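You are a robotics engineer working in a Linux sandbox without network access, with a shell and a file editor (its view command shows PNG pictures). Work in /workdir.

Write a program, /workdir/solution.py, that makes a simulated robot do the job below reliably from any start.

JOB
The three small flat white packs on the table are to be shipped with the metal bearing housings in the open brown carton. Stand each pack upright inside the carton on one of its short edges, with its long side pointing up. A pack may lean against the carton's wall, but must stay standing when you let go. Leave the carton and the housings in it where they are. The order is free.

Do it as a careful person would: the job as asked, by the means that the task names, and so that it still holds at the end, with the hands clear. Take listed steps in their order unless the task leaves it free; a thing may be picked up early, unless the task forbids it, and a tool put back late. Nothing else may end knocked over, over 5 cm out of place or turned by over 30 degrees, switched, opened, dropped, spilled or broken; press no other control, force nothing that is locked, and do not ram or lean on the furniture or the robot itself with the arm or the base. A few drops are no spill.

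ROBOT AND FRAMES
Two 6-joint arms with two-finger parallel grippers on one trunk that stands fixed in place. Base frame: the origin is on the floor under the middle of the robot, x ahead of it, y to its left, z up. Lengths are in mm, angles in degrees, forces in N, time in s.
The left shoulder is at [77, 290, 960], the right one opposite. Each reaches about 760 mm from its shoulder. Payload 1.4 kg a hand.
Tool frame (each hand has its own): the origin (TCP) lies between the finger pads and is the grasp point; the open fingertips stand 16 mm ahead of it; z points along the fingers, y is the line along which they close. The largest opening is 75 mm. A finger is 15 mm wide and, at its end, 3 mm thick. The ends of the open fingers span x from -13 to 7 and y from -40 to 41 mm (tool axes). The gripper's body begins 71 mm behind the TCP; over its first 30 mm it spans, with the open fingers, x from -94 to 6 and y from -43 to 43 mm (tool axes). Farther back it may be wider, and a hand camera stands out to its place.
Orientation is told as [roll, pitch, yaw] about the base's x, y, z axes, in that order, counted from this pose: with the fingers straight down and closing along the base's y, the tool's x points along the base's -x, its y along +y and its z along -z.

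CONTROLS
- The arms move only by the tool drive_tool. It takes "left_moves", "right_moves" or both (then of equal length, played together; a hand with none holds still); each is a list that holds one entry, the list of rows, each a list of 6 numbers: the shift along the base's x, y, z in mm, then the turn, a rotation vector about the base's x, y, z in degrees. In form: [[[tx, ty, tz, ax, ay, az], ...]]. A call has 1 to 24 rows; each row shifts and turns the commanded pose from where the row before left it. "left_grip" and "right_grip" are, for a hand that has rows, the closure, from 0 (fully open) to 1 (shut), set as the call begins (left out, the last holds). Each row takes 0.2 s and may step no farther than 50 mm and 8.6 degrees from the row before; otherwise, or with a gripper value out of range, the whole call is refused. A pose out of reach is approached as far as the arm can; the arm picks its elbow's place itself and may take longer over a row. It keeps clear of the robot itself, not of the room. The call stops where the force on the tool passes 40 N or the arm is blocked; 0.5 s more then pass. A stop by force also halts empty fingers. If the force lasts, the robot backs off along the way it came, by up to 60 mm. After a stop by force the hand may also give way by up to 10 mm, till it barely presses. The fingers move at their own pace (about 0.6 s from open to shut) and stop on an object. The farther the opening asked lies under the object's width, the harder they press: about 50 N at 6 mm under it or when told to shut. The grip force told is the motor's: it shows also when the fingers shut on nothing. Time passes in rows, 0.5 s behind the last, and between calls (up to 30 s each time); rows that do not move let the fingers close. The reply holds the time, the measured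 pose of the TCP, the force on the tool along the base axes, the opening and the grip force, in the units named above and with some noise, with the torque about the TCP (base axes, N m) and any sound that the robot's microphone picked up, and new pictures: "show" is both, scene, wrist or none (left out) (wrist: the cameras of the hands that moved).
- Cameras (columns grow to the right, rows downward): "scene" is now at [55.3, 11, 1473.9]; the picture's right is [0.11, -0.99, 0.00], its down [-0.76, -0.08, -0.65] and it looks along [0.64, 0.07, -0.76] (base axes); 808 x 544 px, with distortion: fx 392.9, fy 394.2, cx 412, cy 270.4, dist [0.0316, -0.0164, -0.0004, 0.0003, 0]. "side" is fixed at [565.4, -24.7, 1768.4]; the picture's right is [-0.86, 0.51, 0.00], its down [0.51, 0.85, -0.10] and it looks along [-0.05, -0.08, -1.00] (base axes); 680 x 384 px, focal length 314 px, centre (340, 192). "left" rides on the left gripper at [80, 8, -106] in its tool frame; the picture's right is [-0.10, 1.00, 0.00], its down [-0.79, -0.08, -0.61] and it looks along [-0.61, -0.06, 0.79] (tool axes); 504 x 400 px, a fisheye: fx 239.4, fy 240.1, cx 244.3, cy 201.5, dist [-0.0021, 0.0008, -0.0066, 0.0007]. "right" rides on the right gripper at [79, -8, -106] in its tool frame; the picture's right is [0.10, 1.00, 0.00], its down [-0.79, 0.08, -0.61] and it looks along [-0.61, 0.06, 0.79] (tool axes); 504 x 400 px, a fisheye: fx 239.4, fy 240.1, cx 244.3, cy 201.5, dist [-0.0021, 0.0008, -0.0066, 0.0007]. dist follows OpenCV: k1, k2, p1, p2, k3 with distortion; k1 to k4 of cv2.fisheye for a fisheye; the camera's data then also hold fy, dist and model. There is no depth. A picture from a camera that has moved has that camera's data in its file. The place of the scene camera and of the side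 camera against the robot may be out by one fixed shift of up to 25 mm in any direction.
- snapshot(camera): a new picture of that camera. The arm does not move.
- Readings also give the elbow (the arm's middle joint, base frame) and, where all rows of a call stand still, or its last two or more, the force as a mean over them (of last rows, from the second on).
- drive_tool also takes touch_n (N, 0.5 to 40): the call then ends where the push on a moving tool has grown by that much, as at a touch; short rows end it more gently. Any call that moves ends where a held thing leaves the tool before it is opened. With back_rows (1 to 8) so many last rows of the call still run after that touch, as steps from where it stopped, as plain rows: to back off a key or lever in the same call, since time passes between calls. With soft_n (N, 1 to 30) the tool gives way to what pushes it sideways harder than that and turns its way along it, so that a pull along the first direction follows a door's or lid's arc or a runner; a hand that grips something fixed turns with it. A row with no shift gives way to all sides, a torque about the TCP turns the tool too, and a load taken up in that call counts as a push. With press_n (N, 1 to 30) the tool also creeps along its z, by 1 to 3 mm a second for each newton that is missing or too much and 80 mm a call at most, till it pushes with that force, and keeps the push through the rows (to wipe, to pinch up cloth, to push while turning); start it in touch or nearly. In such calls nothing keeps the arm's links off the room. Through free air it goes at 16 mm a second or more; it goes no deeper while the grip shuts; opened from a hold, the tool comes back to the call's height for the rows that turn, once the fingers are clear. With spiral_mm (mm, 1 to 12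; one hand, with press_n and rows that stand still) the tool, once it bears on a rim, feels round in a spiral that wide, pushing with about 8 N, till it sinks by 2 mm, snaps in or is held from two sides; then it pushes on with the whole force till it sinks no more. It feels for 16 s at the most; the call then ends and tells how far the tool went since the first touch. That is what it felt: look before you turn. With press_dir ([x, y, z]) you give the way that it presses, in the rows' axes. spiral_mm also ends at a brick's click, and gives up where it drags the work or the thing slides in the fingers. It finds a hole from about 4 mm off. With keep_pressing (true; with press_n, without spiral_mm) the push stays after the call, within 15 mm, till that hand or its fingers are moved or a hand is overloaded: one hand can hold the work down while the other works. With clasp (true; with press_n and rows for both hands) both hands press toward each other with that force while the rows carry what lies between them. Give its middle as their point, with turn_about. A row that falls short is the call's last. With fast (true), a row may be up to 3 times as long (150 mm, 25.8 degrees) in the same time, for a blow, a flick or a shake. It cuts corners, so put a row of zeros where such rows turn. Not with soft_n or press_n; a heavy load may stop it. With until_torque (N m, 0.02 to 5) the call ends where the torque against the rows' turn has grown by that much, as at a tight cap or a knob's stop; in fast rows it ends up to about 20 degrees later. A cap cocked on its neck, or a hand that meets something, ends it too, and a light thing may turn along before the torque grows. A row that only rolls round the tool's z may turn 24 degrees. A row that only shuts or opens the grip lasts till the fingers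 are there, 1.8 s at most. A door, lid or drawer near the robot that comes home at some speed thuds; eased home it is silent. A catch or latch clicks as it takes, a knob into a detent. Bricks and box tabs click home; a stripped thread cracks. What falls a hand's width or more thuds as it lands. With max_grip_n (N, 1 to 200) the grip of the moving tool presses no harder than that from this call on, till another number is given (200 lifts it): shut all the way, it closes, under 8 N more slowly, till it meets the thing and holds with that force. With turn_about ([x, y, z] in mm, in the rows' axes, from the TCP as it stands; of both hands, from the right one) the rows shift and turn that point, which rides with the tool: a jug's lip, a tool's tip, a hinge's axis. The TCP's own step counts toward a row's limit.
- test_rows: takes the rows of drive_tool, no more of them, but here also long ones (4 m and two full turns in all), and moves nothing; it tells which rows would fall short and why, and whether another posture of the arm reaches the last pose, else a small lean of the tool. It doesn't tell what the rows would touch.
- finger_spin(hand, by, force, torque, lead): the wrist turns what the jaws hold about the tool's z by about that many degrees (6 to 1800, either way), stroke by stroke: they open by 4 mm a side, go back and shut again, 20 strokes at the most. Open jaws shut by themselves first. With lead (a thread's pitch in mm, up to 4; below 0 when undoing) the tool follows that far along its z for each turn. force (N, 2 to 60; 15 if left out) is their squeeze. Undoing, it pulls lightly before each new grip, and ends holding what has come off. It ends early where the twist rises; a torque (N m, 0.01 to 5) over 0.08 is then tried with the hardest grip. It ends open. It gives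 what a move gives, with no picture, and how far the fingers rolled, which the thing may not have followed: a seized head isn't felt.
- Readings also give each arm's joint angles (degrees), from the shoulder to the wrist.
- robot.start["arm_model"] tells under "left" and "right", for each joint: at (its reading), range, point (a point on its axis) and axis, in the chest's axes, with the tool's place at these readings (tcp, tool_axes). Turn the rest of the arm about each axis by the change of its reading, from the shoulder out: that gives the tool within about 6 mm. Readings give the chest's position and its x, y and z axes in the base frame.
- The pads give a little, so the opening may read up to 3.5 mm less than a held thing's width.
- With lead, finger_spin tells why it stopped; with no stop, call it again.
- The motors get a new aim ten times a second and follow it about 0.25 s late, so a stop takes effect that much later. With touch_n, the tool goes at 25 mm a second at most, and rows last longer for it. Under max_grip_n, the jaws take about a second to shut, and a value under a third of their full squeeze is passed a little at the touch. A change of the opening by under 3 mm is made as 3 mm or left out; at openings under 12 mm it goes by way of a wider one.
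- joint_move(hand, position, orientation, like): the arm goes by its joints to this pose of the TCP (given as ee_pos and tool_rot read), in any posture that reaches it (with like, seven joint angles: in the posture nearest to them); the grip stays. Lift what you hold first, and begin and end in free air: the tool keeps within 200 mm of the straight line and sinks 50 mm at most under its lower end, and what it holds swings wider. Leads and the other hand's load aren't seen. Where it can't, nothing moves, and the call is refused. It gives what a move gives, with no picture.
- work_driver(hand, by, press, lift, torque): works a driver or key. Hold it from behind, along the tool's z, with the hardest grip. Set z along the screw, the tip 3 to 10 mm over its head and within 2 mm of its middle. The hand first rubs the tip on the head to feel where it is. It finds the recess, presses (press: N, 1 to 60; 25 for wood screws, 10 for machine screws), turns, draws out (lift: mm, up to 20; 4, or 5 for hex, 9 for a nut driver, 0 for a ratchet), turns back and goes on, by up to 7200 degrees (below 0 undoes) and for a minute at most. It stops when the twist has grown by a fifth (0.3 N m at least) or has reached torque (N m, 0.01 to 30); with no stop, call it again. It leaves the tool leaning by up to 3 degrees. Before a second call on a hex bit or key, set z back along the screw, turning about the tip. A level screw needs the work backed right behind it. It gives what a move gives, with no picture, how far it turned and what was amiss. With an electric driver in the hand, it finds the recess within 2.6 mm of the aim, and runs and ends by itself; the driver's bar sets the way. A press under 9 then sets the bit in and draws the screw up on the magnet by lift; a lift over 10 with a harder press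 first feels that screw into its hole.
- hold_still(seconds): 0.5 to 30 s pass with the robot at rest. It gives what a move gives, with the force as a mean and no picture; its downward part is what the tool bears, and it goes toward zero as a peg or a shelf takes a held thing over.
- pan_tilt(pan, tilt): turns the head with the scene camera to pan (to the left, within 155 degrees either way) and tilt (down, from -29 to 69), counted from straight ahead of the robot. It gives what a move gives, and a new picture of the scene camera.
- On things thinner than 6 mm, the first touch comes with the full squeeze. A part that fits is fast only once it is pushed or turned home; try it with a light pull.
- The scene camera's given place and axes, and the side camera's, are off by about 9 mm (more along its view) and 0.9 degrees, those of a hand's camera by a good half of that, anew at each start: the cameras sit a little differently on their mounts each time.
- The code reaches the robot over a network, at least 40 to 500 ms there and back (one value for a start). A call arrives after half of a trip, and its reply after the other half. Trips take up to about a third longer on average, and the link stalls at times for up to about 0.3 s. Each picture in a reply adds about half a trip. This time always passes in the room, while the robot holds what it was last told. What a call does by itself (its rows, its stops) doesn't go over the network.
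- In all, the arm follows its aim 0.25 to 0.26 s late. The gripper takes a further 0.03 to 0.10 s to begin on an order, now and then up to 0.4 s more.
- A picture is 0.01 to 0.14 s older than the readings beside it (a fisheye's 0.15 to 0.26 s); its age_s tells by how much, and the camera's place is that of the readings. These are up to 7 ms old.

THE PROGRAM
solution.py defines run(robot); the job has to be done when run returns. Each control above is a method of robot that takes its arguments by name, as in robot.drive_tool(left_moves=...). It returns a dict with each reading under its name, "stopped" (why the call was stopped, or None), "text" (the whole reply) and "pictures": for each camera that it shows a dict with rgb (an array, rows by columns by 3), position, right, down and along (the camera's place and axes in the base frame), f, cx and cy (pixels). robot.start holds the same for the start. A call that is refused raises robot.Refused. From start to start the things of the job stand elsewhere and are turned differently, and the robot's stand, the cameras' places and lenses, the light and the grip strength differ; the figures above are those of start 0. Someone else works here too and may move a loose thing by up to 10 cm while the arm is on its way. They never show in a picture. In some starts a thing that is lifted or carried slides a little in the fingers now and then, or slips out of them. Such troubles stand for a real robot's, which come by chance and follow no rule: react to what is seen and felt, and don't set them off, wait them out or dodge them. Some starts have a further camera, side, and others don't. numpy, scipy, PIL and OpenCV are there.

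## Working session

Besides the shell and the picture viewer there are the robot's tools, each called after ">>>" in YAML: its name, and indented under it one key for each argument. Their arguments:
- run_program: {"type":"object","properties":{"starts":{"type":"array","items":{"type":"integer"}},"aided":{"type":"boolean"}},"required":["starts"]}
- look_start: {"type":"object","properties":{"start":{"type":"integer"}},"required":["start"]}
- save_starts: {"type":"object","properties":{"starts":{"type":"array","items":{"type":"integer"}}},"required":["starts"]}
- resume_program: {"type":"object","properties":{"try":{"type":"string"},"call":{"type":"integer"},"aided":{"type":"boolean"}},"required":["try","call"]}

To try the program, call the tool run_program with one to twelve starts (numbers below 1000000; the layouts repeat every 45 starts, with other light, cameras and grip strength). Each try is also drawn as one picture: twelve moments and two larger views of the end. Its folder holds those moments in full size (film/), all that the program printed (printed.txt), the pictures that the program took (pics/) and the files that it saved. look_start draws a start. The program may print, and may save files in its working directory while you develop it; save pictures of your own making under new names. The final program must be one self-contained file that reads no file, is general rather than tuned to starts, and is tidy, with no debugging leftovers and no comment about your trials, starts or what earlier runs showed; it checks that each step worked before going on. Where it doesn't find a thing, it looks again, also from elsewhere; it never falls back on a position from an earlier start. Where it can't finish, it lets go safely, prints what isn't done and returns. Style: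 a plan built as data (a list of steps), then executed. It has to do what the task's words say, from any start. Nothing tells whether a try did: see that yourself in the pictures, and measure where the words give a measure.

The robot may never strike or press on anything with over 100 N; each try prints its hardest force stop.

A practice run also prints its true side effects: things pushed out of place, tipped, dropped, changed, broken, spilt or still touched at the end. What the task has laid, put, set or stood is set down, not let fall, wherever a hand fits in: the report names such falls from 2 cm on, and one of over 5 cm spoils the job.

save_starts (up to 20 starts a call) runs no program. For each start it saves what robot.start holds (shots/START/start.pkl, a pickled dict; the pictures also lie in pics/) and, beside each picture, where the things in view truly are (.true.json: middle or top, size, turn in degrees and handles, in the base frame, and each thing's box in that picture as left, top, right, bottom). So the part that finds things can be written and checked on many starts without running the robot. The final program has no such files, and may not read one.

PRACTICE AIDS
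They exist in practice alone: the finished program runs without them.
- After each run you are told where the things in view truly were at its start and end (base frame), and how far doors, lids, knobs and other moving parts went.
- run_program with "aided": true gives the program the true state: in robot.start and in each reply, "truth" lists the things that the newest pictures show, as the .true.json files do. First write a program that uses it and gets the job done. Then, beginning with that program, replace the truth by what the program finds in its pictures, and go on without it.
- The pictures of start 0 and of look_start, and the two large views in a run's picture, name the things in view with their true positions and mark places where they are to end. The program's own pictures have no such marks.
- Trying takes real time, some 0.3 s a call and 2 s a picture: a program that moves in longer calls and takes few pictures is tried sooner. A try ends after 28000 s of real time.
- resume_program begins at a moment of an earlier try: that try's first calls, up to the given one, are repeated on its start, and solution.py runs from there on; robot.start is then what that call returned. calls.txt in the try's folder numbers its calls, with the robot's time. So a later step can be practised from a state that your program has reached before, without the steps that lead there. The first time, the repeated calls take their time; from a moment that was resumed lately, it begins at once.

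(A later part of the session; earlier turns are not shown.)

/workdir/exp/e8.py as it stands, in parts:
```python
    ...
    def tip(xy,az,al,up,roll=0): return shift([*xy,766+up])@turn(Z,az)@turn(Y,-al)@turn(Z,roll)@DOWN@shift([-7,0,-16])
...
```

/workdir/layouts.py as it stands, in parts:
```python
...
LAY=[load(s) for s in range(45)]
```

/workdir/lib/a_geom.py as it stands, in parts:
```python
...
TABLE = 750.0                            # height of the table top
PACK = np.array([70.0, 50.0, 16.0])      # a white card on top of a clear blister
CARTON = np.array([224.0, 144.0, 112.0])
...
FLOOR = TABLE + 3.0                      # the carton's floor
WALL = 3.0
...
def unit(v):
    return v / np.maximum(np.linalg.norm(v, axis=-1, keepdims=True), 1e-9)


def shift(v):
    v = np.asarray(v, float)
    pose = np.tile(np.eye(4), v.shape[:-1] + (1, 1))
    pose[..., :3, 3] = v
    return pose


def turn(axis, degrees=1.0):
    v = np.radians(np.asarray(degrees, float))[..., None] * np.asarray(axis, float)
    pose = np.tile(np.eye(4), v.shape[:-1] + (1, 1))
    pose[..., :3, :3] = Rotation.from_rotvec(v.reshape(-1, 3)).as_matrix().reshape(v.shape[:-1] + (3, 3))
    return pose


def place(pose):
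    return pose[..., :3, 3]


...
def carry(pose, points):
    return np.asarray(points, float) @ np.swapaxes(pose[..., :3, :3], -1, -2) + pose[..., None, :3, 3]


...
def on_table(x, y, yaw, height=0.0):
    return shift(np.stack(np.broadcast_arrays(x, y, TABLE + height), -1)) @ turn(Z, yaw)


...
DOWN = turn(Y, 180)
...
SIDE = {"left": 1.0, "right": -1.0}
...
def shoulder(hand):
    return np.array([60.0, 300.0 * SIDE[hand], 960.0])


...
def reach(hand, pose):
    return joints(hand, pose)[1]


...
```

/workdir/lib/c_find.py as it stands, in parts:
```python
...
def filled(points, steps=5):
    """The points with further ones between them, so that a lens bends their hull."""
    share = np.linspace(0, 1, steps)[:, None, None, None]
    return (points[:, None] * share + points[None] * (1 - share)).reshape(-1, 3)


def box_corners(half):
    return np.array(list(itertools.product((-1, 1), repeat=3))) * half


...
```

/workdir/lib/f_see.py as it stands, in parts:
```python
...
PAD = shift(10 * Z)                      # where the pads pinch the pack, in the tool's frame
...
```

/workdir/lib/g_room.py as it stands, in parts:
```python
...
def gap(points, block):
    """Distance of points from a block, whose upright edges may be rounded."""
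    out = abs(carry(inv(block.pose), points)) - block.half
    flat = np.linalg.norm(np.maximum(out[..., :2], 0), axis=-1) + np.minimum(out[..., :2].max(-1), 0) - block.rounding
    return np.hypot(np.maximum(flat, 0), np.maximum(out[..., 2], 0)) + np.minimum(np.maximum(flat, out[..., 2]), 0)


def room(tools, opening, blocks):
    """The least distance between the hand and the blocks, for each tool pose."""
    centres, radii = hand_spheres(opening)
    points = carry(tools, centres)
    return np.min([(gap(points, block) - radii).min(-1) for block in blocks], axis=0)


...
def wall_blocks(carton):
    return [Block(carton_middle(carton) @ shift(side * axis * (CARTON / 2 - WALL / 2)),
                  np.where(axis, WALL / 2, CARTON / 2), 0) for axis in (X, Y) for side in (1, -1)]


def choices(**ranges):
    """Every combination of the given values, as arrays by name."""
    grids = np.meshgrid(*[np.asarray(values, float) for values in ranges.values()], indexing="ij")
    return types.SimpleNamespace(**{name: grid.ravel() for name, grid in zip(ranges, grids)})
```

```bash
cd /workdir && cat lib/f_see.py lib/g_room.py exp/k1.py exp/e7.py exp/e8.py dev.py sl.py
```

```text
# ----------------------------------------------------------------------------- measuring with a hand's camera


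def carton_pose(belief, state=None):
    return on_table(*belief.of("carton", state))


def pack_pose(belief, state=None):
    return on_table(*belief.of("pack", state), PACK[2] / 2)


def measure(arm, view, name, body_of, layers, edges, starts, least):
    """Fits a body's edges from each start, and takes the best fit into the belief if it is good enough."""
    def seen(state):
        return inv(arm.camera(state)) @ body_of(state)

    names = arm.errors + [name]
    doubt = arm.belief.doubt(seen, names)[1] + np.diag(np.square([0.5] * 3 + [0.1] * 3))
    fit = max((fit_edges(view, layers, edges, inv(view.pose) @ start, doubt, reaches) for start, reaches in starts),
              key=lambda fit: fit.share)
    taken = fit.share >= least and arm.belief.observe(lambda state: fit.miss(seen(state)), names, 40)
    arm.place_view(view)
    return fit.share if taken else 0.0


def see_carton(arm, view, radius=0.0):
    """Measures the carton's outline, after a search of the given radius for it."""
    carton = carton_pose(arm.belief)
    starts = [(carton_middle(carton), (6, 4, 3))]
    if radius:
        yaws = heading(carton) + np.linspace(-1, 1, 9) * radius / 4
        carton = search_carton(view, place(carton), radius, yaws)[1]
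        starts = [(carton_middle(carton), reaches) for reaches in ((14, 10, 6, 4, 3), (7, 7, 5, 4, 3))]
    return measure(arm, view, "carton", lambda state: carton_middle(carton_pose(arm.belief, state)),
                   view.carton_layers, carton_outline(view, carton, 5.0), starts, 0.7)


def see_fingertips(arm):
    """Learns where the camera sits against the fingertips, from a picture with them shut and one with them open."""
    arm.open_to(15)
    behind = arm.look()
    arm.open_to(75)
    view = arm.look()
    found = [find_fingertip(view, behind, arm.tool(), arm.opening, side) for side in (1, -1)]
    if any(tip is None for tip in found):
        return False
    tips, pixels = map(np.array, zip(*found))
    return arm.belief.observe(lambda state: (view.pixels(carry(inv(arm.mount(state)), tips)) - pixels).ravel() / 0.8,
                              arm.errors[3:], 25)


def see_pack(arm, view, radius):
    """Measures the pack that is being worked on; it may have moved by up to `radius`."""
    belief = arm.belief
    pack = pack_pose(belief)
    cards = [card for card in find_cards(view) if distance(card, pack) < radius]
    if cards:
        card = min(cards, key=lambda card: distance(card, pack))
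        yaw = heading(pack) + (heading(card) - heading(pack) + 90) % 180 - 90
        if distance(card, pack) > 8 or abs(yaw - heading(pack)) > 8:
            belief.start("pack", [*place(card)[:2], yaw], [20, 20, 10])
    belief.loosen("pack", [0.7, 0.7, 0.7])
    return measure(arm, view, "pack", lambda state: pack_pose(belief, state), view.card_layers, card_edges(),
                   [(pack_pose(belief), (7, 5, 3, 3))], 0.55)


PAD = shift(10 * Z)                      # where the pads pinch the pack, in the tool's frame


def swung(held, degrees):
    """A held pack's pose in the tool's frame after it has turned between the pads, toward the camera."""
    return PAD @ turn(Y, degrees) @ inv(PAD) @ held


def see_held(arm, view, held, slide=3.0, swing=5.0):
    """The held pack's pose in the tool's frame, and the share of its outline that shows there."""
    def seen(x):
        return inv(arm.mount()) @ shift(x[:3]) @ turn(x[3:] * [1, 0, 1]) @ swung(held, x[4])

    guess = seen(np.zeros(6))
    slope = with_slope(lambda x: step_between(guess, seen(x)), np.zeros(6))[1]
    doubt = slope @ np.diag(np.square([slide, 1.5, slide, 1.5, swing, 1.5])) @ slope.T
    fit = fit_edges(view, view.card_layers, card_edges(), guess, doubt, (10, 7, 5, 3, 3))
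    return arm.mount() @ fit.pose, fit.share


# ----------------------------------------------------------------------------- room for the hand

Block = collections.namedtuple("Block", "pose half rounding")


def hand_spheres(opening):
    """Centres and radii of spheres that cover the edges of the fingers, the gripper, its camera and the wrist."""
    corners = finger_points(opening, 1)
    pairs = ((0, 4), (1, 5), (2, 7), (3, 9), (7, 8), (8, 9), (9, 10), (5, 9), (6, 10), (5, 6), (1, 3))
    finger = np.concatenate([np.linspace(corners[a], corners[b], 7) for a, b in pairs])
    parts = [(finger, 0), (finger * [1, -1, 1], 0), (np.linspace((-94, -43, -64), (-94, 43, -64), 5), 0),
             (np.array(list(itertools.product((-94, -44, 6), (-43, 0, 43), (-82,)))), 0),
             (np.linspace((-44, 0, -100), (-44, 0, -170), 4), 35), (np.linspace((0, 0, -116), (70, 0, -116), 5), 12),
             (np.array([(84, -6, -115), (84, 6, -115)]), 16)]
    return np.concatenate([p for p, _ in parts]), np.concatenate([np.full(len(p), float(r)) for p, r in parts])


def gap(points, block):
    """Distance of points from a block, whose upright edges may be rounded."""
    out = abs(carry(inv(block.pose), points)) - block.half
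    flat = np.linalg.norm(np.maximum(out[..., :2], 0), axis=-1) + np.minimum(out[..., :2].max(-1), 0) - block.rounding
    return np.hypot(np.maximum(flat, 0), np.maximum(out[..., 2], 0)) + np.minimum(np.maximum(flat, out[..., 2]), 0)


def room(tools, opening, blocks):
    """The least distance between the hand and the blocks, for each tool pose."""
    centres, radii = hand_spheres(opening)
    points = carry(tools, centres)
    return np.min([(gap(points, block) - radii).min(-1) for block in blocks], axis=0)


def above_table(tools, opening):
    centres, radii = hand_spheres(opening)
    return (carry(tools, centres)[..., 2] - radii).min(-1) - TABLE


def pack_block(pack):
    return Block(pack, PACK / 2, 0)


def carton_block(carton):
    return Block(carton_middle(carton), CARTON / 2, 0)


def wall_blocks(carton):
    return [Block(carton_middle(carton) @ shift(side * axis * (CARTON / 2 - WALL / 2)),
                  np.where(axis, WALL / 2, CARTON / 2), 0) for axis in (X, Y) for side in (1, -1)]


def choices(**ranges):
    """Every combination of the given values, as arrays by name."""
    grids = np.meshgrid(*[np.asarray(values, float) for values in ranges.values()], indexing="ij")
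    return types.SimpleNamespace(**{name: grid.ravel() for name, grid in zip(ranges, grids)})

import pickle,copy
np.set_printoptions(precision=1,suppress=True,linewidth=200)
LOG=[]
def things(r,name): return [x for x in r['truth'] if x['name']==name]
def dump(): pickle.dump(LOG,open('log.pkl','wb')); print((' '*100+'\n')*40)
class Spy:
    def __init__(s,robot): s.r=robot; s.start=robot.start; s.shot=None
    def __getattr__(s,n): return getattr(s.r,n)
    def snapshot(s,camera): s.shot=s.r.snapshot(camera=camera); return s.shot
def beta(held): return math.degrees(math.atan2(-held[0,0],held[2,0]))
def note(a,tag,held=None,q=None):
    sh=a.robot.shot; C=carton_pose(a.belief)
    LOG.append(dict(tag=tag,pic=sh['pictures'][a.hand],truth=sh.get('truth'),cam=a.camera(),tool=a.tool(),carton=C,pack=pack_pose(a.belief) if 'pack' in a.belief.slots else None,held=held,opening=a.opening,mount=a.mount()))
    s=f"{len(LOG)-1} {tag} t{a.reply['time_s']} q={q if q is None else np.round(q,2)} tool(c) {place(inv(C)@a.tool())} F {a.force} w {a.opening}"
    if held is not None: s+=f" held {place(held)} b {beta(held):.1f} est(c) {place(inv(C)@a.tool()@held)}"
    if 'truth' in sh:
        ps=things(sh,'blister pack'); cs=things(sh,'open carton') or things(a.robot.start,'open carton')
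        if ps:
            p=min(ps,key=lambda t:np.linalg.norm(np.array(t['centre'])-place(a.tool()))); Ct=on_table(*cs[0]['centre'][:2],cs[0]['yaw'])
            s+=f" TRUE(c) {place(inv(Ct)@shift(p['centre']))} yaw {(p['yaw']-cs[0]['yaw']+180)%360-180} tilt {p['tilt']}"
    print(s)
def calibrate(a):
    h=a.hand; sd=SIDE[h]; C=carton_pose(a.belief); n=0
    for dz,da,tilt in ((1000,0,15),(950,-25,20),(960,20,5)):
        az=math.degrees(math.atan2(*(place(C)-shoulder(h))[1::-1]))+da*sd
        T=shift([*place(C)[:2],dz])@turn(Z,az)@shift([-(dz-800)*math.tan(math.radians(tilt+12))+40,0,0])@turn(Y,-tilt)@DOWN
        while reach(h,T)<8: T=shift(-10*unit((place(T)-shoulder(h))*[1,1,0]))@T
        a.swing(T); v=a.look(); q=see_carton(a,v,(70,25,15)[n]); n+=q>0; note(a,'carton',q=q)
def grip_pose(P,al,inset=9,back=0):
    return P@shift([-35+inset,0,3.5])@turn(Y,-al)@DOWN@inv(PAD)@shift([0,0,-back])
def pick(a,al,inset=9,force=5):
    B=a.belief; a.swing(shift([0,0,70])@grip_pose(pack_pose(B),al,inset,50))
    q=see_pack(a,a.look(),60); note(a,'pack',q=q)
    print('tips',see_fingertips(a),B.of(a.errors[3]))
    for up,back in ((20,45),(10,20)):
        T=shift([0,0,up])@grip_pose(pack_pose(B),al,inset,back); a.drive([a.reading(T)]); a.settle(T,3)
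        q=see_pack(a,a.look(),40); note(a,'pack',q=q)
    T=grip_pose(pack_pose(B),al,inset); a.nudge(shift([0,0,3])@T,pace=0.3); print('settle',a.settle(T))
    a.drive([],rest=8,grip=1,max_grip_n=force); held=inv(a.tool())@pack_pose(B)
    a.look(); note(a,'gripped',held)
    a.nudge(shift([0,0,60])@a.tool(),pace=0.4); v=a.look(); h2,q=see_held(a,v,held); note(a,'lifted',h2,q)
    return held
def run(robot):
  try:
    robot=Spy(robot); B=Belief(); a=Arm(robot,'left',B); r=Arm(robot,'right',B)
    r.swing(shift([250,-450,1000])@DOWN)
    c=things(robot.start,'open carton')[0]; B.start('carton',[*c['centre'][:2],c['yaw']],[10,10,2])
    calibrate(a)
    B.start('pack',[479,175,-16],[15,15,5])
    held=pick(a,45)
    C=carton_pose(B); W=C@shift([-20,72,CARTON[2]-20])@turn(Z,-90)
    def arc(b,gap=0):
        T=W@DOWN; lead=place(T@swung(held,beta(held)-b)@shift([35,0,8]))
        return shift(place(W@shift([-gap,0,0]))-lead)@T
    a.swing(shift([0,0,20])@arc(beta(held),25)); a.settle(arc(beta(held),8),2)
    v=a.look(); h2,qh=see_held(a,v,held); q=see_carton(a,v); note(a,'prepivot',h2,(q,qh))
    C=carton_pose(B); W=C@shift([-20,72,CARTON[2]-20])@turn(Z,-90); b0=beta(held)
    for bs in (np.linspace(b0,25,4),np.linspace(20,2,4)):
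        a.nudge(*[arc(b) for b in bs]); a.settle(arc(bs[-1]))
        v=a.look(); h2,qh=see_held(a,v,swung(held,b0-bs[-1]),4,8); note(a,'pivot',h2,qh)
    a.nudge(arc(2,15),shift([0,0,35])@arc(2,15))
    v=a.look(); held,qh=see_held(a,v,h2,4,8); q=see_carton(a,v); note(a,'pivoted',held,(q,qh))
    def slot(up,lean=8,s=-30):
        P=carton_pose(B)@shift([s,69,3])@turn(Z,-90)@turn(Y,90+lean)@shift([-35-up,0,8]); return P@inv(held)
    a.swing(slot(125))
    for up in (125,70,30,12,0):
        a.nudge(slot(up+2),pace=0.4); print('settle',a.settle(slot(up)))
        v=a.look(); h2,qh=see_held(a,v,held,2,3); q=see_carton(a,v); note(a,'in%d'%up,h2,(q,qh))
        if up>100: held=h2
    a.open_to(60); v=a.look(); note(a,'open')
    a.nudge(slot(40),pace=0.4); a.look(); note(a,'up')
    a.nudge(slot(120),pace=0.4); a.look(); note(a,'up')
    a.swing(carton_pose(B)@shift([-30,-50,200])@turn(Z,-90)@DOWN); a.look(); note(a,'over')
  finally: dump()
def run(robot):
  try:
    robot=Spy(robot); B=Belief(); l=Arm(robot,'left',B); a=Arm(robot,'right',B)
    l.swing(shift([250,450,1000])@DOWN)
    c=things(robot.start,'open carton')[0]; B.start('carton',[*c['centre'][:2],c['yaw']],[10,10,2])
    calibrate(a); B.start('pack',[515,-207,-128],[15,15,5])
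    def tip(xy,az,al,up,roll=0): return shift([*xy,766+up])@turn(Z,az)@turn(Y,-al)@turn(Z,roll)@DOWN@shift([-7,0,-16])
    def true():
        p=min(things(robot.shot,'blister pack'),key=lambda t:t['centre'][1]); return np.array([*p['centre'][:2],p['yaw']])
    a.swing(tip((470,-207),0,25,100)); print(see_pack(a,a.look(),60),see_fingertips(a))
    sg=1
    for al,w,dn in ((5,30,8),(20,30,8),(32,30,8),(40,30,8),(40,0,8),(32,0,8),(46,0,8),(32,30,20),(40,0,20)):
        xy=place(pack_pose(B))[:2]; a.swing(tip(xy-[10,0],0,al,45),grip=0); see_pack(a,a.look(),80); xy=place(pack_pose(B))[:2]; t0=true()
        a.open_to(w); a.drive([a.reading(tip(xy,0,al,4))]); a.settle(tip(xy,0,al,2))
        a.drive([shift([0,0,-dn])@a.aim],pace=0.1); p0=place(a.tool()@shift([7,0,16])); F0=a.force
        a.drive([shift([-25*sg,0,0])@a.aim],pace=0.12); p1=place(a.tool()@shift([7,0,16])); F1=a.force; a.look(); t1=true()
        p=place(a.aim@shift([7,0,16])); a.drive([shift(p)@turn(Z,d*sg)@shift(-p)@a.aim for d in (-5,-10,-15,-20)],pace=0.6); a.look(); t2=true()
        print(al,w,dn,'tip',p0-[*xy,766],p1-[*xy,766],'F',F0,F1,'pack drag',t1-t0,'twist',t2-t1)
        a.drive([shift([0,0,50])@a.aim]); sg=-sg
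  finally: dump()
import glob,pickle,sys
for f in sorted(glob.glob('/workdir/lib/[a-j]_*.py')): exec(open(f).read())
from mont import mont
np.set_printoptions(precision=1,suppress=True,linewidth=200)
def read_pose(r,h):
    P=shift(r[h+'_ee_pos']); P[:3,:3]=Rotation.from_euler('xyz',r[h+'_tool_rot'],degrees=True).as_matrix(); return P@DOWN
def canvas(view,g=0.7,k=2):
    im=(255*(view.rgb[...,::-1]/255.)**g).astype(np.uint8)
    im[view.clear==0]//=2
    return cv2.resize(im,None,fx=k,fy=k,interpolation=cv2.INTER_CUBIC)
def dots(im,uv,col=(0,255,0),k=2,r=1):
    for u in uv.reshape(-1,2):
        if abs(u).max()<5000: cv2.circle(im,tuple(int(round(((x+.5)*k-.5)*8)) for x in u),r*8,col,-1,cv2.LINE_AA,3)
from dev import *
L=pickle.load(open(sys.argv[1]+'/log.pkl','rb')); idx=[int(i) for i in sys.argv[4:]] or range(len(L)); ims=[]
for i in idx:
    l=L[i]; v=View(l['pic']); v.pose=l['cam']; im=canvas(v)
    if l.get('carton') is not None: dots(im,v.project(carry(carton_middle(l['carton']),carton_outline(v,l['carton'],10)[0])),r=2)
    if l.get('held') is not None: dots(im,v.project(carry(l['tool']@l['held'],card_edges(6)[0])),(0,0,255),r=2)
    elif l.get('pack') is not None: dots(im,v.project(carry(l['pack'],card_edges(6)[0])),(255,0,255),r=2)
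    ims.append(im[:600,100:900] if v.fisheye else im)
mont(ims,'v/a.png',int(sys.argv[2]),float(sys.argv[3]),[f"{i} {L[i]['tag']}" for i in idx])
```

```bash
cd /workdir && cat layouts.py t9.py t10.py mont.py; cat shots/0/pics/*scene.true.json 2>/dev/null | head -80; ls shots/0 shots/0/pics
```

```text
import pickle,json,glob,os,numpy as np
def load(s):
    th={}
    for k in (s,s+45,s+90):
      for f in glob.glob(f'/workdir/shots/{k}/pics/*.true.json'):
        for t in json.load(open(f))['things']:
            th[(t['name'],tuple(t.get('centre',t.get('top'))))]=t
    T=list(th.values())
    c=[t for t in T if t['name']=='housing carton'][0]
    return dict(carton=(c['top'][0],c['top'][1],c['yaw']),packs=[(t['centre'][0],t['centre'][1],t['yaw']) for t in T if t['name']=='blister pack'],tape=[t['centre'][:2] for t in T if t['name'].startswith('roll')])
LAY=[load(s) for s in range(45)]
from dev import *
from layouts import LAY
def grips(P,o,back=0,up=0):
    z=np.zeros_like(o.tilt)
    return shift([0,0,up])@P@turn(Z,o.end)@shift([-26,0,3.5])@turn(X,o.lean)@turn(Y,-o.tilt)@DOWN@inv(PAD)@shift([0,0,-back])
o=choices(end=(0,180),tilt=np.arange(-20,49,4),lean=(-5,0,5))
bad=0
for k,l in enumerate(LAY):
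    C=on_table(*l['carton']); Ps=[on_table(*p,8) for p in l['packs']]; out=[]
    for i,P in enumerate(Ps):
        bl=[carton_block(C)]+[pack_block(Q) for Q in Ps if Q is not P and place(Q)[0]>place(P)[0]]+[Block(on_table(*t,0,24),np.array([0,0,24]),47) for t in l['tape']]
        best=None
        for h in SIDE:
            T=[grips(P,o),grips(P,o,40,15),grips(P,o,50,70)]
            r=np.min([reach(h,t) for t in T],0); c=np.min([room(t,75,bl) for t in T],0)
            ok=(r>4)&(c>8)
            if ok.any():
                j=np.argmax(np.where(ok,np.minimum(o.tilt,44)+np.minimum(r,10)*.1,-99))
                if best is None or o.tilt[j]>best[1]: best=(h[0],int(o.tilt[j]))
        h='left' if place(P)[1]>0 else 'right'; d=place(P)-shoulder(h)
        out.append(str(best) if best and best[1]>=28 else f"!!{best} r{np.hypot(*d[:2]):.0f} a{(heading(P)-math.degrees(math.atan2(d[1],d[0]))+90)%180-90:.0f}")
        bad+=out[-1][0]=='!'
    print(k,*out)
print(bad)
from dev import *
from layouts import LAY
def grips(P,o,back=0,up=0):
    return shift([0,0,up])@P@turn(Z,o.end)@shift([-26,0,3.5])@turn(X,o.lean)@turn(Y,-o.tilt)@DOWN@inv(PAD)@shift([0,0,-back])
o=choices(end=(0,180),tilt=np.arange(0,49,4),lean=(-5,0,5))
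def besttilt(P,bl):
    best=-99
    for h in SIDE:
        T=np.array([grips(P,o),grips(P,o,40,15),grips(P,o,40,60)])
        ok=reach(h,T).min(0)>4
        if ok.any():
            c=room(T[:,ok],75,bl).min(0); t=o.tilt[ok][c>8]
            if len(t): best=max(best,t.max())
    return best
for k,l in enumerate(LAY):
    C=on_table(*l['carton']); Ps=[on_table(*p,8) for p in l['packs']]; out=[]
    for i,P in enumerate(Ps):
        bl=[carton_block(C)]+[pack_block(Q) for Q in Ps if Q is not P and place(Q)[0]>place(P)[0]]+[Block(on_table(*t,0,24),np.array([0,0,24]),47) for t in l['tape']]
        t0=besttilt(P,bl)
        if t0>=32: continue
        res={}
        for d in range(20,201,20):
            for ang in range(-180,180,20):
                v=d*np.array([math.cos(math.radians(ang)),math.sin(math.radians(ang)),0])
                sweep=np.concatenate([carry(shift(v*f)@P,box_corners(PACK/2)) for f in np.linspace(0.2,1,6)])
                if min(gap(sweep,b).min() for b in bl)<12: continue
                t=besttilt(shift(v)@P,bl)
                for th in (0,20,32):
                    if t>=th and th not in res: res[th]=(d,ang)
            if 32 in res: break
        print(k,place(P)[:2],'now',t0,res)
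import sys,cv2,numpy as np
def mont(files,out,cols=3,scale=1.0,labels=None):
    ims=[cv2.imread(f) if isinstance(f,str) else f for f in files]
    ims=[cv2.resize(i,None,fx=scale,fy=scale,interpolation=cv2.INTER_AREA if scale<1 else cv2.INTER_CUBIC) for i in ims]
    h=max(i.shape[0] for i in ims);w=max(i.shape[1] for i in ims)
    rows=(len(ims)+cols-1)//cols
    M=np.zeros((rows*h,cols*w,3),np.uint8)
    for k,i in enumerate(ims):
        if labels: cv2.putText(i,str(labels[k]),(5,18),0,0.6,(0,255,255),2)
        M[k//cols*h:k//cols*h+i.shape[0],k%cols*w:k%cols*w+i.shape[1]]=i
    cv2.imwrite(out,M)
if __name__=='__main__':
    mont(sys.argv[4:],sys.argv[1],int(sys.argv[2]),float(sys.argv[3]),[f[-22:] for f in sys.argv[4:]])
{"time_s": 0.0, "things": [{"name": "blister pack", "centre": [652.0, -214.0, 758.0], "size": [70.0, 50.0, 16.0], "yaw": 4.0, "tilt": 0, "foot_top_z": [750.0, 766.0], "box": [520, 267, 548, 294]}, {"name": "housing carton", "top": [642.0, -32.0, 753.0], "size": [200.0, 120.0], "yaw": -19.0}, {"name": "blister pack", "centre": [695.0, 150.0, 758.0], "size": [70.0, 50.0, 16.0], "yaw": -123.0, "tilt": 0, "foot_top_z": [750.0, 766.0], "box": [369, 242, 398, 258]}, {"name": "blister pack", "centre": [659.0, 248.0, 758.0], "size": [70.0, 50.0, 16.0], "yaw": -69.0, "tilt": 0, "foot_top_z": [750.0, 766.0]}, {"name": "bearing in the bearing housing", "centre": [591.0, 15.0, 776.0], "moves": "slides", "axis": [0.0, 0.0, -1.0], "now": 0.0, "shut_open": [0.0, 7.0]}, {"name": "roll of hazard tape", "centre": [541.0, 325.0, 774.0], "size": [94.0, 89.0, 48.0], "yaw": -90.0, "tilt": 0, "foot_top_z": [750.0, 798.0], "box": [266, 273, 300, 320]}, {"name": "bearing in the bearing housing", "centre": [569.0, -33.0, 776.0], "moves": "slides", "axis": [0.0, 0.0, -1.0],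 "now": 0.0, "shut_open": [0.0, 7.0]}, {"name": "bearing housing", "centre": [591.0, 15.0, 763.0], "size": [50.0, 40.0, 20.0], "yaw": -19.0, "tilt": 0, "foot_top_z": [753.0, 773.0]}, {"name": "bearing housing", "centre": [569.0, -33.0, 763.0], "size": [50.0, 40.0, 20.0], "yaw": -21.0, "tilt": 0, "foot_top_z": [753.0, 773.0]}, {"name": "open carton", "centre": [642.0, -32.0, 806.0], "size": [224.0, 144.0, 112.0], "yaw": -19.0, "tilt": 0, "foot_top_z": [750.0, 862.0], "box": [405, 207, 506, 328]}, {"name": "bearing in the bearing housing", "centre": [648.0, -5.0, 776.0], "moves": "slides", "axis": [0.0, 0.0, -1.0], "now": 0.0, "shut_open": [0.0, 7.0], "box": [438, 265, 449, 275]}, {"name": "bearing housing", "centre": [648.0, -5.0, 763.0], "size": [50.0, 40.0, 20.0], "yaw": -19.0, "tilt": 0, "foot_top_z": [753.0, 773.0], "box": [432, 261, 455, 286]}, {"name": "bearing in the bearing housing", "centre": [636.0, -59.0, 776.0], "moves": "slides", "axis": [0.0, 0.0, -1.0], "now": 0.0, "shut_open": [0.0, 7.0], "box": [461, 270, 473, 281]}, {"name": "bearing housing", "centre": [636.0, -59.0, 763.0], "size": [50.0, 40.0, 20.0], "yaw": -19.0, "tilt": 0, "foot_top_z": [753.0, 773.0], "box": [454, 267, 478, 293]}]}shots/0:
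pics
start.pkl

shots/0/pics:
000_left.json
000_left.png
000_left.true.json
000_right.json
000_right.png
000_right.true.json
000_scene.json
000_scene.png
000_scene.true.json
000_side.json
000_side.png
000_side.true.json
```

View /workdir/start0/pics/000_scene.png

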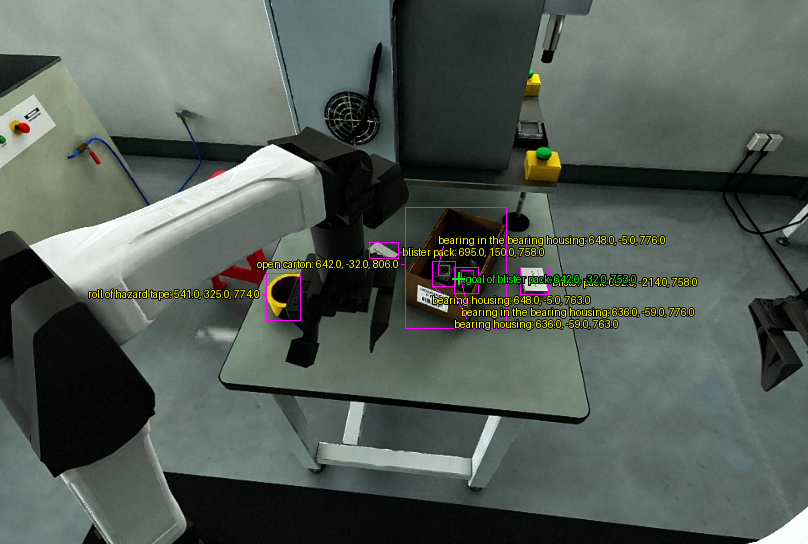

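```bash
cd /workdir && python -c "
from layouts import LAY
for k,l in enumerate(LAY): print(k,[int(v) for v in l['carton']],[[int(v) for v in p] for p in l['packs']],[[int(v) for v in t] for t in l['tape']])
"; python t9.py
```

```text
0 [642, -32, -19] [[652, -214, 4], [695, 150, -123], [659, 248, -69]] [[541, 325]]
1 [520, -7, 22] [[596, -176, -68], [643, 200, -90], [549, 280, 169]] [[448, 375]]
2 [484, -72, 162] [[508, -241, 80], [597, 124, 39], [452, 163, -130]] [[448, 325]]
3 [528, 6, -16] [[337, -198, -23], [566, 240, -100], [466, 299, -62]] [[355, 431]]
4 [356, 41, -101] [[393, -197, -58], [586, 157, -131], [469, 251, -157]] []
5 [453, 16, 119] [[505, -201, -140], [583, 312, 73], [437, 231, 89]] [[444, 375]]
6 [642, 24, 92] [[473, -140, 63], [659, 265, -154], [510, 219, 3]] [[478, 375]]
7 [623, 28, -23] [[600, -212, -3], [650, 217, 38], [535, 241, 37]] [[492, 375]]
8 [466, -30, -18] [[473, -223, -61], [643, 218, 25], [481, 139, 178]] []
9 [500, 22, 101] [[434, -185, -161], [646, 175, -66], [492, 270, -177]] [[484, 375]]
10 [578, -23, 32] [[515, -207, -128], [599, 211, 168], [494, 226, -19]] [[431, 375]]
11 [568, -21, 20] [[636, -196, 88], [760, 200, -90], [578, 175, 30]] [[565, 375]]
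12 [485, 36, 28] [[626, -180, -102], [652, 314, -132], [467, 210, -155]] [[450, 375]]
13 [625, 22, -89] [[413, -135, -59], [687, 193, 20], [535, 326, 98]] [[460, 425]]
14 [500, -53, -45] [[619, -251, -18], [636, 150, -90], [458, 138, -108]] [[441, 325]]
15 [551, 105, -44] [[418, -121, -109], [591, 368, -138], [467, 364, -91]] [[405, 473]]
16 [638, -90, -167] [[701, -260, 162], [754, 150, -90], [664, 243, -83]] [[559, 325]]
17 [358, -24, 17] [[437, -239, 174], [479, 175, -16], [375, 136, 23]] [[273, 325]]
18 [532, -9, -150] [[577, -204, -119], [594, 228, -131], [440, 169, 68]] [[482, 375]]
19 [449, -35, -46] [[403, -226, 164], [547, 264, -142], [430, 146, -174]] [[350, 325]]
20 [576, -65, 123] [[438, -253, 177], [632, 207, 76], [497, 187, -104]] [[411, 325]]
21 [583, 106, -166] [[500, -40, -165], [642, 343, -85], [449, 303, -67]] [[434, 425]]
22 [391, 41, -88] [[351, -129, -5], [591, 293, 177], [459, 292, 42]] [[355, 418]]
23 [465, -405, -124] [[312, -521, 152], [699, -345, -135], [540, -195, 76]] []
24 [502, -38, -26] [[486, -212, -93], [648, 214, -40], [466, 270, 13]] [[472, 375]]
25 [499, -10, -168] [[411, -212, -163], [518, 223, 39], [404, 235, 46]] [[340, 375]]
26 [556, 11, -11] [[550, -215, -165], [744, 200, -90], [611, 257, 136]] [[549, 375]]
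27 [543, -48, 20] [[649, -230, -158], [689, 229, 5], [480, 120, -57]] [[507, 325]]
28 [347, -25, 92] [[463, -208, -154], [580, 151, 118], [450, 226, 153]] []
29 [450, 64, 162] [[374, -92, 14], [484, 239, -83], [450, 355, -178]] [[340, 425]]
30 [635, -21, -15] [[486, -190, 153], [724, 200, -90], [493, 255, 157]] [[529, 375]]
31 [637, -31, -147] [[573, -216, 173], [749, 200, -90], [659, 206, -172]] [[554, 375]]
32 [489, 41, 77] [[516, -197, -153], [626, 167, 94], [597, 304, 9]] [[484, 375]]
33 [476, 8, -83] [[564, -174, -126], [634, 229, 65], [542, 191, -54]] [[427, 375]]
34 [488, -1, -31] [[445, -201, 127], [566, 291, 46], [483, 177, -37]] [[418, 375]]
35 [599, -54, 172] [[555, -257, -15], [615, 203, 131], [429, 178, -50]] [[434, 325]]
36 [563, -26, -144] [[518, -218, 27], [614, 212, -14], [476, 174, 36]] [[405, 352]]
37 [536, 39, 10] [[563, -179, -170], [599, 215, 1], [573, 327, -136]] [[404, 375]]
38 [566, -7, -149] [[530, -198, -49], [716, 200, -90], [606, 197, -157]] [[521, 375]]
39 [510, 140, 83] [[499, -97, -127], [674, 203, 34], [561, 326, -87]] [[405, 424]]
40 [596, -9, -123] [[589, -195, -146], [628, 200, -90], [407, 153, 82]] [[433, 375]]
41 [479, 35, 162] [[537, -156, 76], [632, 224, 98], [581, 338, -104]] [[474, 425]]
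42 [528, 13, 114] [[477, -184, -178], [581, 326, -151], [462, 273, -133]] [[405, 405]]
43 [456, 78, -8] [[602, -161, -24], [630, 285, -6], [448, 241, -154]] []
44 [404, 133, -97] [[382, -135, 109], [671, 176, -104], [602, 302, -64]] [[405, 417]]
0 ('r', 44) !!None r652 a70 !!None r601 a-64
1 !!None r550 a-81 !!None r592 a-80 ('l', 40)
2 ('r', 44) !!('l', 20) r565 a57 ('l', 44)
3 ('l', 44) !!('l', 20) r510 a87 ('l', 32)
4 !!('r', 20) r349 a-75 ('r', 48) ('l', 28)
5 ('r', 44) ('l', 44) ('l', 32)
6 ('r', 44) ('l', 44) ('l', 44)
7 ('r', 44) !!None r596 a46 ('l', 44)
8 !!('r', 12) r420 a-72 ('l', 44) ('r', 48)
9 ('r', 44) ('l', 44) ('l', 44)
10 ('r', 44) ('l', 44) ('l', 44)
11 !!None r585 a78 !!None r707 a-82 ('r', 48)
12 ('r', 48) ('l', 44) ('l', 44)
13 ('l', 44) !!None r636 a30 ('l', 28)
14 ('r', 32) !!None r595 a-75 ('l', 36)
15 ('r', 44) ('l', 44) !!('l', 24) r412 a80
16 !!None r642 a-22 !!None r710 a-78 !!None r607 a-78
17 ('r', 44) ('l', 44) ('l', 44)
18 ('r', 44) ('l', 44) ('l', 40)
19 ('l', 44) ('l', 44) !!None r401 a29
20 ('r', 44) !!None r580 a85 ('l', 40)
21 ('l', 48) !!None r584 a-89 ('l', 32)
22 !!None r338 a-35 ('l', 44) ('l', 28)
23 ('r', 44) !!None r641 a49 !!('r', -4) r491 a64
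24 ('r', 44) ('l', 36) ('l', 44)
25 ('r', 44) ('r', 48) ('l', 44)
26 ('r', 44) !!None r691 a-82 ('l', 32)
27 ('r', 44) ('l', 44) ('l', 44)
28 ('r', 44) ('l', 44) ('l', 44)
29 ('l', 44) ('l', 44) ('l', 32)
30 ('l', 44) !!None r671 a-81 ('l', 44)
31 ('r', 44) !!None r696 a-82 ('l', 44)
32 ('r', 44) !!None r581 a-73 ('l', 32)
33 ('r', 44) !!None r578 a72 ('l', 32)
34 ('l', 44) ('l', 44) ('l', 44)
35 ('r', 44) ('l', 36) ('l', 44)
36 ('r', 44) ('l', 44) ('l', 44)
37 ('r', 44) ('l', 44) ('l', 44)
38 !!('r', 16) r481 a-61 !!None r664 a-81 ('l', 44)
39 ('r', 44) !!None r622 a43 ('l', 28)
40 ('r', 44) !!None r577 a-80 ('r', 44)
41 ('r', 44) !!None r577 a-74 ('l', 44)
42 ('l', 48) ('l', 44) ('r', 48)
43 ('r', 44) ('l', 44) !!('l', 20) r392 a35
44 ('r', 44) !!None r623 a87 ('l', 44)
35
```

```bash
cd /workdir && ls runs; ls runs/013* runs/013*/film | head -50; ls v; cat t3.py | head -40
```

```text
004_start23
005_start0
006_start8
007_start17
008_start17
009_start107
009_start62
010_start34
010_start8
011_start0
012_start107
013_start11
014_start11
015_start10
runs/013_start11:
calls.txt
film
film.png
log.pkl
pics
printed.txt
solution.py

runs/013_start11/film:
00_0s.png
01_7s.png
02_19s.png
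03_24s.png
04_30s.png
05_36s.png
06_50s.png
07_56s.png
08_61s.png
09_66s.png
10_77s.png
11_78s.png
a.png
a34.png
a8.png
c0.npy
c1.npy
c2.npy
c3.npy
c4.npy
c5.npy
cal_34_left.pkl
cal_34_right.pkl
cal_8_left.pkl
cal_8_right.pkl
from dev import *
from layouts import LAY
from scipy.optimize import least_squares
for st in (8,34):
  L=pickle.load(open(f'runs/010_start{st}/log.pkl','rb')); C=on_table(*LAY[st]['carton']); ims=[]
  for hand in SIDE:
    D=[]
    for i,(tag,s,r,aim) in enumerate(L):
        h=list(s['pictures'])[0]
        if tag!='view' or h!=hand: continue
        v=View(s['pictures'][h]); tool=read_pose(r,h); hide_gripper(v,tool,r[h+'_gripper_width'])
        sc,g=search_carton(v,place(C),50,heading(C)+np.arange(-12,13,4))
        cam,q=fit_carton(v,g); true=C@inv(g)@cam
        qq=joints(h,tool)[0]
        print(i,h[0],round(sc),round(q,2),step_between(v.pose,true),qq,joints(h,true@inv(v.pose)@tool)[0]-qq,joints(h,aim)[0]-qq)
        D.append((qq,joints(h,aim)[0],inv(tool)@v.pose,true,q))
        v.pose=true; im=canvas(v); dots(im,v.project(carry(carton_middle(C),carton_outline(v,C,8)[0])),r=3); ims.append(im)
    pickle.dump(D,open(f'v/cal_{st}_{hand}.pkl','wb'))
  mont(ims[::3],f'v/a{st}.png',4,0.3)
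```

```bash
cd /workdir && cat > t11.py <<'EOF'
from dev import *
from layouts import LAY
import time
PINCH=np.array([-26.,0,3.5])
def vec(x,y,z): return np.stack(np.broadcast_arrays(x,y,z),-1).astype(float)
def held_at(b): return PAD@turn(Y,-90-np.asarray(b,float))@shift(-PINCH)
def wall_frame(C,wall,along): return C@turn(Z,90*wall)@shift(vec(WALL-np.where(wall%2,CARTON[1],CARTON[0])/2,along,FLOOR-TABLE))
def put(T,inner,target): return shift(place(target)-place(T@inner))@T
HEEL=shift([35,0,-8])
def stages(h,C,o):
    W=wall_frame(C,o.wall,o.along); g=np.radians(o.tip)
    R=W@turn(X,o.tip)@turn(Y,-o.lean)@DOWN
    out=unit((place(W)-shoulder(h))*[1,1,0]); ax=np.cross(out,Z)
    def at(off,up,th,ar=0):
        H=held_at(-o.lean-th)
        T=turn(ax*(ar*o.arch)[:,None])@R
        return put(T,H@HEEL,W@shift(vec(off,-25*np.sign(g)*(1-np.cos(g))-o.slope*up*np.tan(g),up+25*abs(np.sin(g))))),H
    S=[at(20+o.arch*.5,128,12,1),at(16+o.arch*.4,96,12,.67),at(12+o.arch*.2,64,12,.33),at(6,32,12),at(0,30,6),at(0,10,4),at(4,0,4)]
    return np.array([s[0] for s in S]),np.array([s[1] for s in S])
if __name__=='__main__':
  for k,l in enumerate(LAY):
    C=on_table(*l['carton']); s=f'{k} {[int(v) for v in l["carton"]]}'
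    for h in SIDE:
        o=choices(wall=range(4),along=np.arange(-54,55,9),tip=np.arange(-24,25,6),lean=(-6,0,4,8),arch=(0,12,24,36),slope=(0,1))
        ok=(o.wall%2==1)|(abs(o.along)<30)
        T,H=stages(h,C,o); ok&=reach(h,T).min(0)>4
        i=np.nonzero(ok)[0]; wb=wall_blocks(C)
        if len(i):
            r=np.minimum(room(T[:6,i],50,wb).min(0)+2,room(T[6,i],60,wb))
            pc=carry(T[:4,i]@H[:4,i],filled(box_corners(PACK/2),3)); r=np.minimum(r,np.min([gap(pc,b).min(-1).min(0) for b in wb],0))
            i=i[r>4]
        cost=abs(o.tip)+o.arch*.1+abs(o.lean)*.3
        s+='\n   '+h[0]
        for w in range(4):
            row=[]
            for a in np.unique(o.along):
                j=i[(o.wall[i]==w)&(o.along[i]==a)]
                row.append('.' if not len(j) else str(int(abs(o.tip[j[cost[j].argmin()]])//6)))
            s+=' '+''.join(row if w%2 else row[3:-3])
    print(s.replace('\n   ',' | '))
EOF
time python t11.py
```

```text
0 [642, -32, -19] | l ....... ............. ....... ............. | r ....... ............. ....... .............
1 [520, -7, 22] | l 11110.. ............. ....... .001111222234 | r 1100011 332222111100. ....... .001111222233
2 [484, -72, 162] | l ....... ..11122223333 1100011 3333222...... | r ....... ............. 1100011 1000000000001
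3 [528, 6, -16] | l 1100011 333222211110. ....... .011112222233 | r ..01111 433222211110. ....... .............
4 [356, 41, -101] | l 1100011 1000000000001 ....... ............. | r ....... 1000000000001 1100011 .............
5 [453, 16, 119] | l ....... .2..111000011 1100011 1100000000001 | r 11000.. ............. ..00111 1000000000001
6 [642, 24, 92] | l ....... ............. ....... ............. | r ....... ............. ....... .............
7 [623, 28, -23] | l ....... ....44....... ....... .....3.44.... | r ....... ............. ....... .............
8 [466, -30, -18] | l 1100011 2221111000001 ....... 1000001111222 | r 1100011 1000000000001 ....... .............
9 [500, 22, 101] | l ....... ............. 1100011 2111100000001 | r 2111... ............. ....... 1000111122222
10 [578, -23, 32] | l ....... ............. ....... ............. | r ....... 444333322.... ....... ....223333444
11 [568, -21, 20] | l ....... ............. ....... ............. | r ..0.111 443333222.1.. ....... ..1.222333344
12 [485, 36, 28] | l 1100011 ............. ....... 1000000000001 | r 1100011 332222111100. ....... .000111222233
13 [625, 22, -89] | l ....... ............. ....... ............. | r ....... ............. ....... .............
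14 [500, -53, -45] | l 1100011 33332222111.. ....... ..11122223334 | r 1.00011 1000000000001 21100.. .............
15 [551, 105, -44] | l 1100011 2221111000001 ....... 1000011112222 | r ....... ............. ....... .............
16 [638, -90, -167] | l ....... ............. ....... ............. | r ....... .....33444... ....... ..444433.....
17 [358, -24, 17] | l 1100011 ............. ....... 1000000000001 | r 1100011 1000000000001 ....... 3322211100001
18 [532, -9, -150] | l ....... ..1.2224444.. 22.1... ............. | r ....... .011112222333 1100011 333222211110.
19 [449, -35, -46] | l 1100011 2221111000001 ....... 1000000111222 | r 1100011 1000000000001 1100011 .............
20 [576, -65, 123] | l ....... .......4..... ....... ....44....... | r ....... ............. .....2. .............
21 [583, 106, -166] | l ....... .011112222333 11000.1 ............. | r ....... ............. ....... .............
22 [391, 41, -88] | l 1100011 1000000000001 ....... ............. | r ....... 1000000000001 1100011 .............
23 [465, -405, -124] | l ....... ............. ....... ............. | r 2100012 1000000000001 1100011 .............
24 [502, -38, -26] | l 1100011 333222211110. ....... .011112222333 | r 1100011 1110000000001 ....... .............
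25 [499, -10, -168] | l ....... 1000001111222 1100011 ............. | r ....... 1000001112222 1100011 2221111000001
26 [556, 11, -11] | l 11100.. 43333222211.. ....... ..11222233334 | r .....22 444443322.... ....... .............
27 [543, -48, 20] | l ....... ............. ....... ............. | r 1100011 332222111100. ....... .001111222233
28 [347, -25, 92] | l ....... ............. 1100011 1000000000001 | r 1100011 ............. ....... 1000000000001
29 [450, 64, 162] | l ....... 1000000000001 1100011 1000000000001 | r ....... ............. 1.00111 2211110000001
30 [635, -21, -15] | l ....... ............. ....... ............. | r ....... ............. ....... .............
31 [637, -31, -147] | l ....... ............. ....... ............. | r ....... .......4..... ....... .....4.......
32 [489, 41, 77] | l 11100.. ............. 1100011 1000000000001 | r 1100011 ............. ....... .000111122223
33 [476, 8, -83] | l 1100011 1110000000001 ....... ............. | r ....... 1000000000111 1100011 .............
34 [488, -1, -31] | l 1100011 2222111100001 ....... 1000011112222 | r 1.00011 1110000000001 ....... .............
35 [599, -54, 172] | l ....... ............. ....... ............. | r ....... ............. .....22 444433322....
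36 [563, -26, -144] | l ....... ............. ....... ............. | r ....... ..11222233334 1100011 44333222211..
37 [536, 39, 10] | l 1100011 ............. ....... 1000111122222 | r ....122 444333222.1.. ....... .............
38 [566, -7, -149] | l ....... ............. ....... ............. | r ....... ....223333444 ....... 444333322....
39 [510, 140, 83] | l 1100011 ............. 1100011 1000000000001 | r ....... ............. ....... .............
40 [596, -9, -123] | l ....... ............. ....... ............. | r ....... .....334444.. ....... .............
41 [479, 35, 162] | l ....... 1000000001111 1100011 1111000000001 | r ....... ............. 1.00011 2221111000001
42 [528, 13, 114] | l ....... ............. 1100011 322222111100. | r .2..... ............. ....... .............
43 [456, 78, -8] | l 1100011 1000000000001 ....... 1000000000001 | r ..00111 322221111000. ....... .............
44 [404, 133, -97] | l 1100011 1000000000001 2100012 ............. | r ....... .001111222233 1100011 .............
real	2m42.348s
user	2m28.409s
sys	0m14.004s
```

```bash
cd /workdir && grep -v '^ *$' runs/012_start107/printed.txt | cut -c1-230 | head -40; python - <<'EOF'
import re
s=open('lib/g_room.py').read()
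print(s.count('\n'))
EOF
```

```text
0 carton t3.6 q=0.89 tool(c) [-30.9  51.8 242.1] F [-2.5  3.  -2.2] w 74.9 TRUE(c) [ 63. 148.   8.] yaw 6.0 tilt 0
1 carton t5.5 q=0.78 tool(c) [ -7.4  56.6 198.4] F [ 2.4 -4.   1.5] w 74.9 TRUE(c) [ 63. 148.   8.] yaw 6.0 tilt 0
2 carton t8.0 q=0.82 tool(c) [-16.6  30.5 211.7] F [-4.6  4.9 -2.3] w 74.9 TRUE(c) [ 63. 148.   8.] yaw 6.0 tilt 0
3 pack t10.3 q=1.0 tool(c) [107.8 198.8 121.9] F [-0.3  0.3  0.4] w 74.9 TRUE(c) [ 63. 148.   8.] yaw 6.0 tilt 0
tips True [-3.8  3.8  7.8  0.1 -0.   0.1]
4 pack t16.4 q=1.0 tool(c) [113.5 195.7  70.2] F [-1.3  0.8  2.7] w 74.9 TRUE(c) [173.9 154.9   8. ] yaw -33.0 tilt 0
5 pack t18.7 q=1.0 tool(c) [128.7 184.   44.1] F [-2.9  1.1  1.9] w 74.9 TRUE(c) [173.9 154.9   8. ] yaw -33.0 tilt 0
settle 2.433996952473796
6 gripped t27.2 q=None tool(c) [142.3 176.1  19.4] F [ 0.1 -0.6  1.3] w 49.9 held [-13.7  -0.2  30. ] b 44.7 est(c) [168.4 159.6   8. ] TRUE(c) [173.9 154.9   8. ] yaw -33.0 tilt 0
7 lifted t29.1 q=0.95 tool(c) [135.9 180.2  69.1] F [-0.4  0.6 -3.1] w 49.9 held [-12.6  -0.2  30.8] b 42.8 est(c) [161.6 163.9  55.7] TRUE(c) [167.1 160.1  56. ] yaw -33.0 tilt 4
8 prepivot t35.1 q=[0. 1.] tool(c) [-18.6 122.5 141.5] F [0.2 1.4 0.3] w 49.9 held [-9.4 -0.4 32.8] b 37.1 est(c) [-18.9 112.9 108.7] TRUE(c) [-17.  108.7 109. ] yaw -91.0 tilt 50
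9 pivot t39.0 q=0.86 tool(c) [-19.7  99.4 153.2] F [0.4 1.7 0.4] w 49.9 held [-6.  -1.1 36.8] b 24.7 est(c) [-20.7  93.5 116.3] TRUE(c) [-18.2  94.4 117. ] yaw -91.0 tilt 65
10 pivot t43.9 q=0.8 tool(c) [-19.5  75.4 160.8] F [-1.9  2.6 -0.8] w 49.7 held [ 4.2  0.7 41.1] b 0.8 est(c) [-18.7  79.3 119.6] TRUE(c) [-17.9  81.8 123. ] yaw -96.0 tilt 88
11 pivoted t45.5 q=[0.9 0.9] tool(c) [-23.5  88.5 190.5] F [ 0.6  0.5 -2. ] w 49.7 held [ 7.1  0.1 36.6] b 1.7 est(c) [-24.   95.6 153.8] TRUE(c) [-23.8  93.  153. ] yaw -122.0 tilt 88
settle 27.47094871050978
12 in125 t49.8 q=[0.8 0.9] tool(c) [-22.7  51.2 197.7] F [-3.4  4.8 -1.8] w 49.7 held [ 7.4  0.2 36. ] b 2.1 est(c) [-22.7  60.8 162.2] TRUE(c) [-22.7  59.2 161. ] yaw 102.0 tilt 92
settle 2.342808657721893
13 in70 t54.6 q=[0.8 0.6] tool(c) [-30.1  32.2 137.1] F [ 0.2 -2.6  0.7] w 49.7 held [ 8.2  0.4 37.8] b 2.0 est(c) [-29.7  46.5 101.2] TRUE(c) [-29.6  43.5  98. ] yaw 92.0 tilt 96
settle 0.8842095574937545
14 in30 t57.1 q=[0.9 0.8] tool(c) [-31.4  37.2  99.7] F [-3.1  3.3 -0.4] w 49.7 held [ 6.5  0.9 37.5] b 8.5 est(c) [-30.5  50.3  63.9] TRUE(c) [-30.7  50.2  61. ] yaw 92.0 tilt 97
settle 1.1462319449328626
15 in12 t61.4 q=[0.8 0.2] tool(c) [-31.5  42.3  82.2] F [ 0.5 -2.1  8.1] w 49.9 held [ 6.   1.1 35.5] b 2.4 est(c) [-30.6  54.4  48.3] TRUE(c) [-29.8  53.   58. ] yaw -92.0 tilt 89
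settle 2.4667098060298196
16 in0 t65.7 q=[0.8 0.3] tool(c) [-30.1  42.2  68. ] F [-1.7  2.2  7.2] w 49.7 held [ 3.7  0.3 32.4] b 0.8 est(c) [-29.9  51.5  36.7] TRUE(c) [-29.5  54.   58. ] yaw -90.0 tilt 86
17 open t67.3 q=None tool(c) [-27.1  35.8  60.2] F [ 0.  -0.2  2.9] w 59.8 TRUE(c) [-28.9  55.9  57. ] yaw -90.0 tilt 82
18 up t68.9 q=None tool(c) [-29.4  42.1  93.9] F [ 1.3 -0.7 -2.2] w 59.8 TRUE(c) [-28.9  55.9  57. ] yaw -90.0 tilt 82
19 up t70.3 q=None tool(c) [-27.9  37.8 132.9] F [-0.4  1.5 -2. ] w 59.8 TRUE(c) [-28.9  55.9  57. ] yaw -90.0 tilt 82
20 over t71.3 q=None tool(c) [-29.   30.  139.4] F [-0.1  0.5 -2.1] w 59.8 TRUE(c) [-28.9  55.9  57. ] yaw -90.0 tilt 82
55
```

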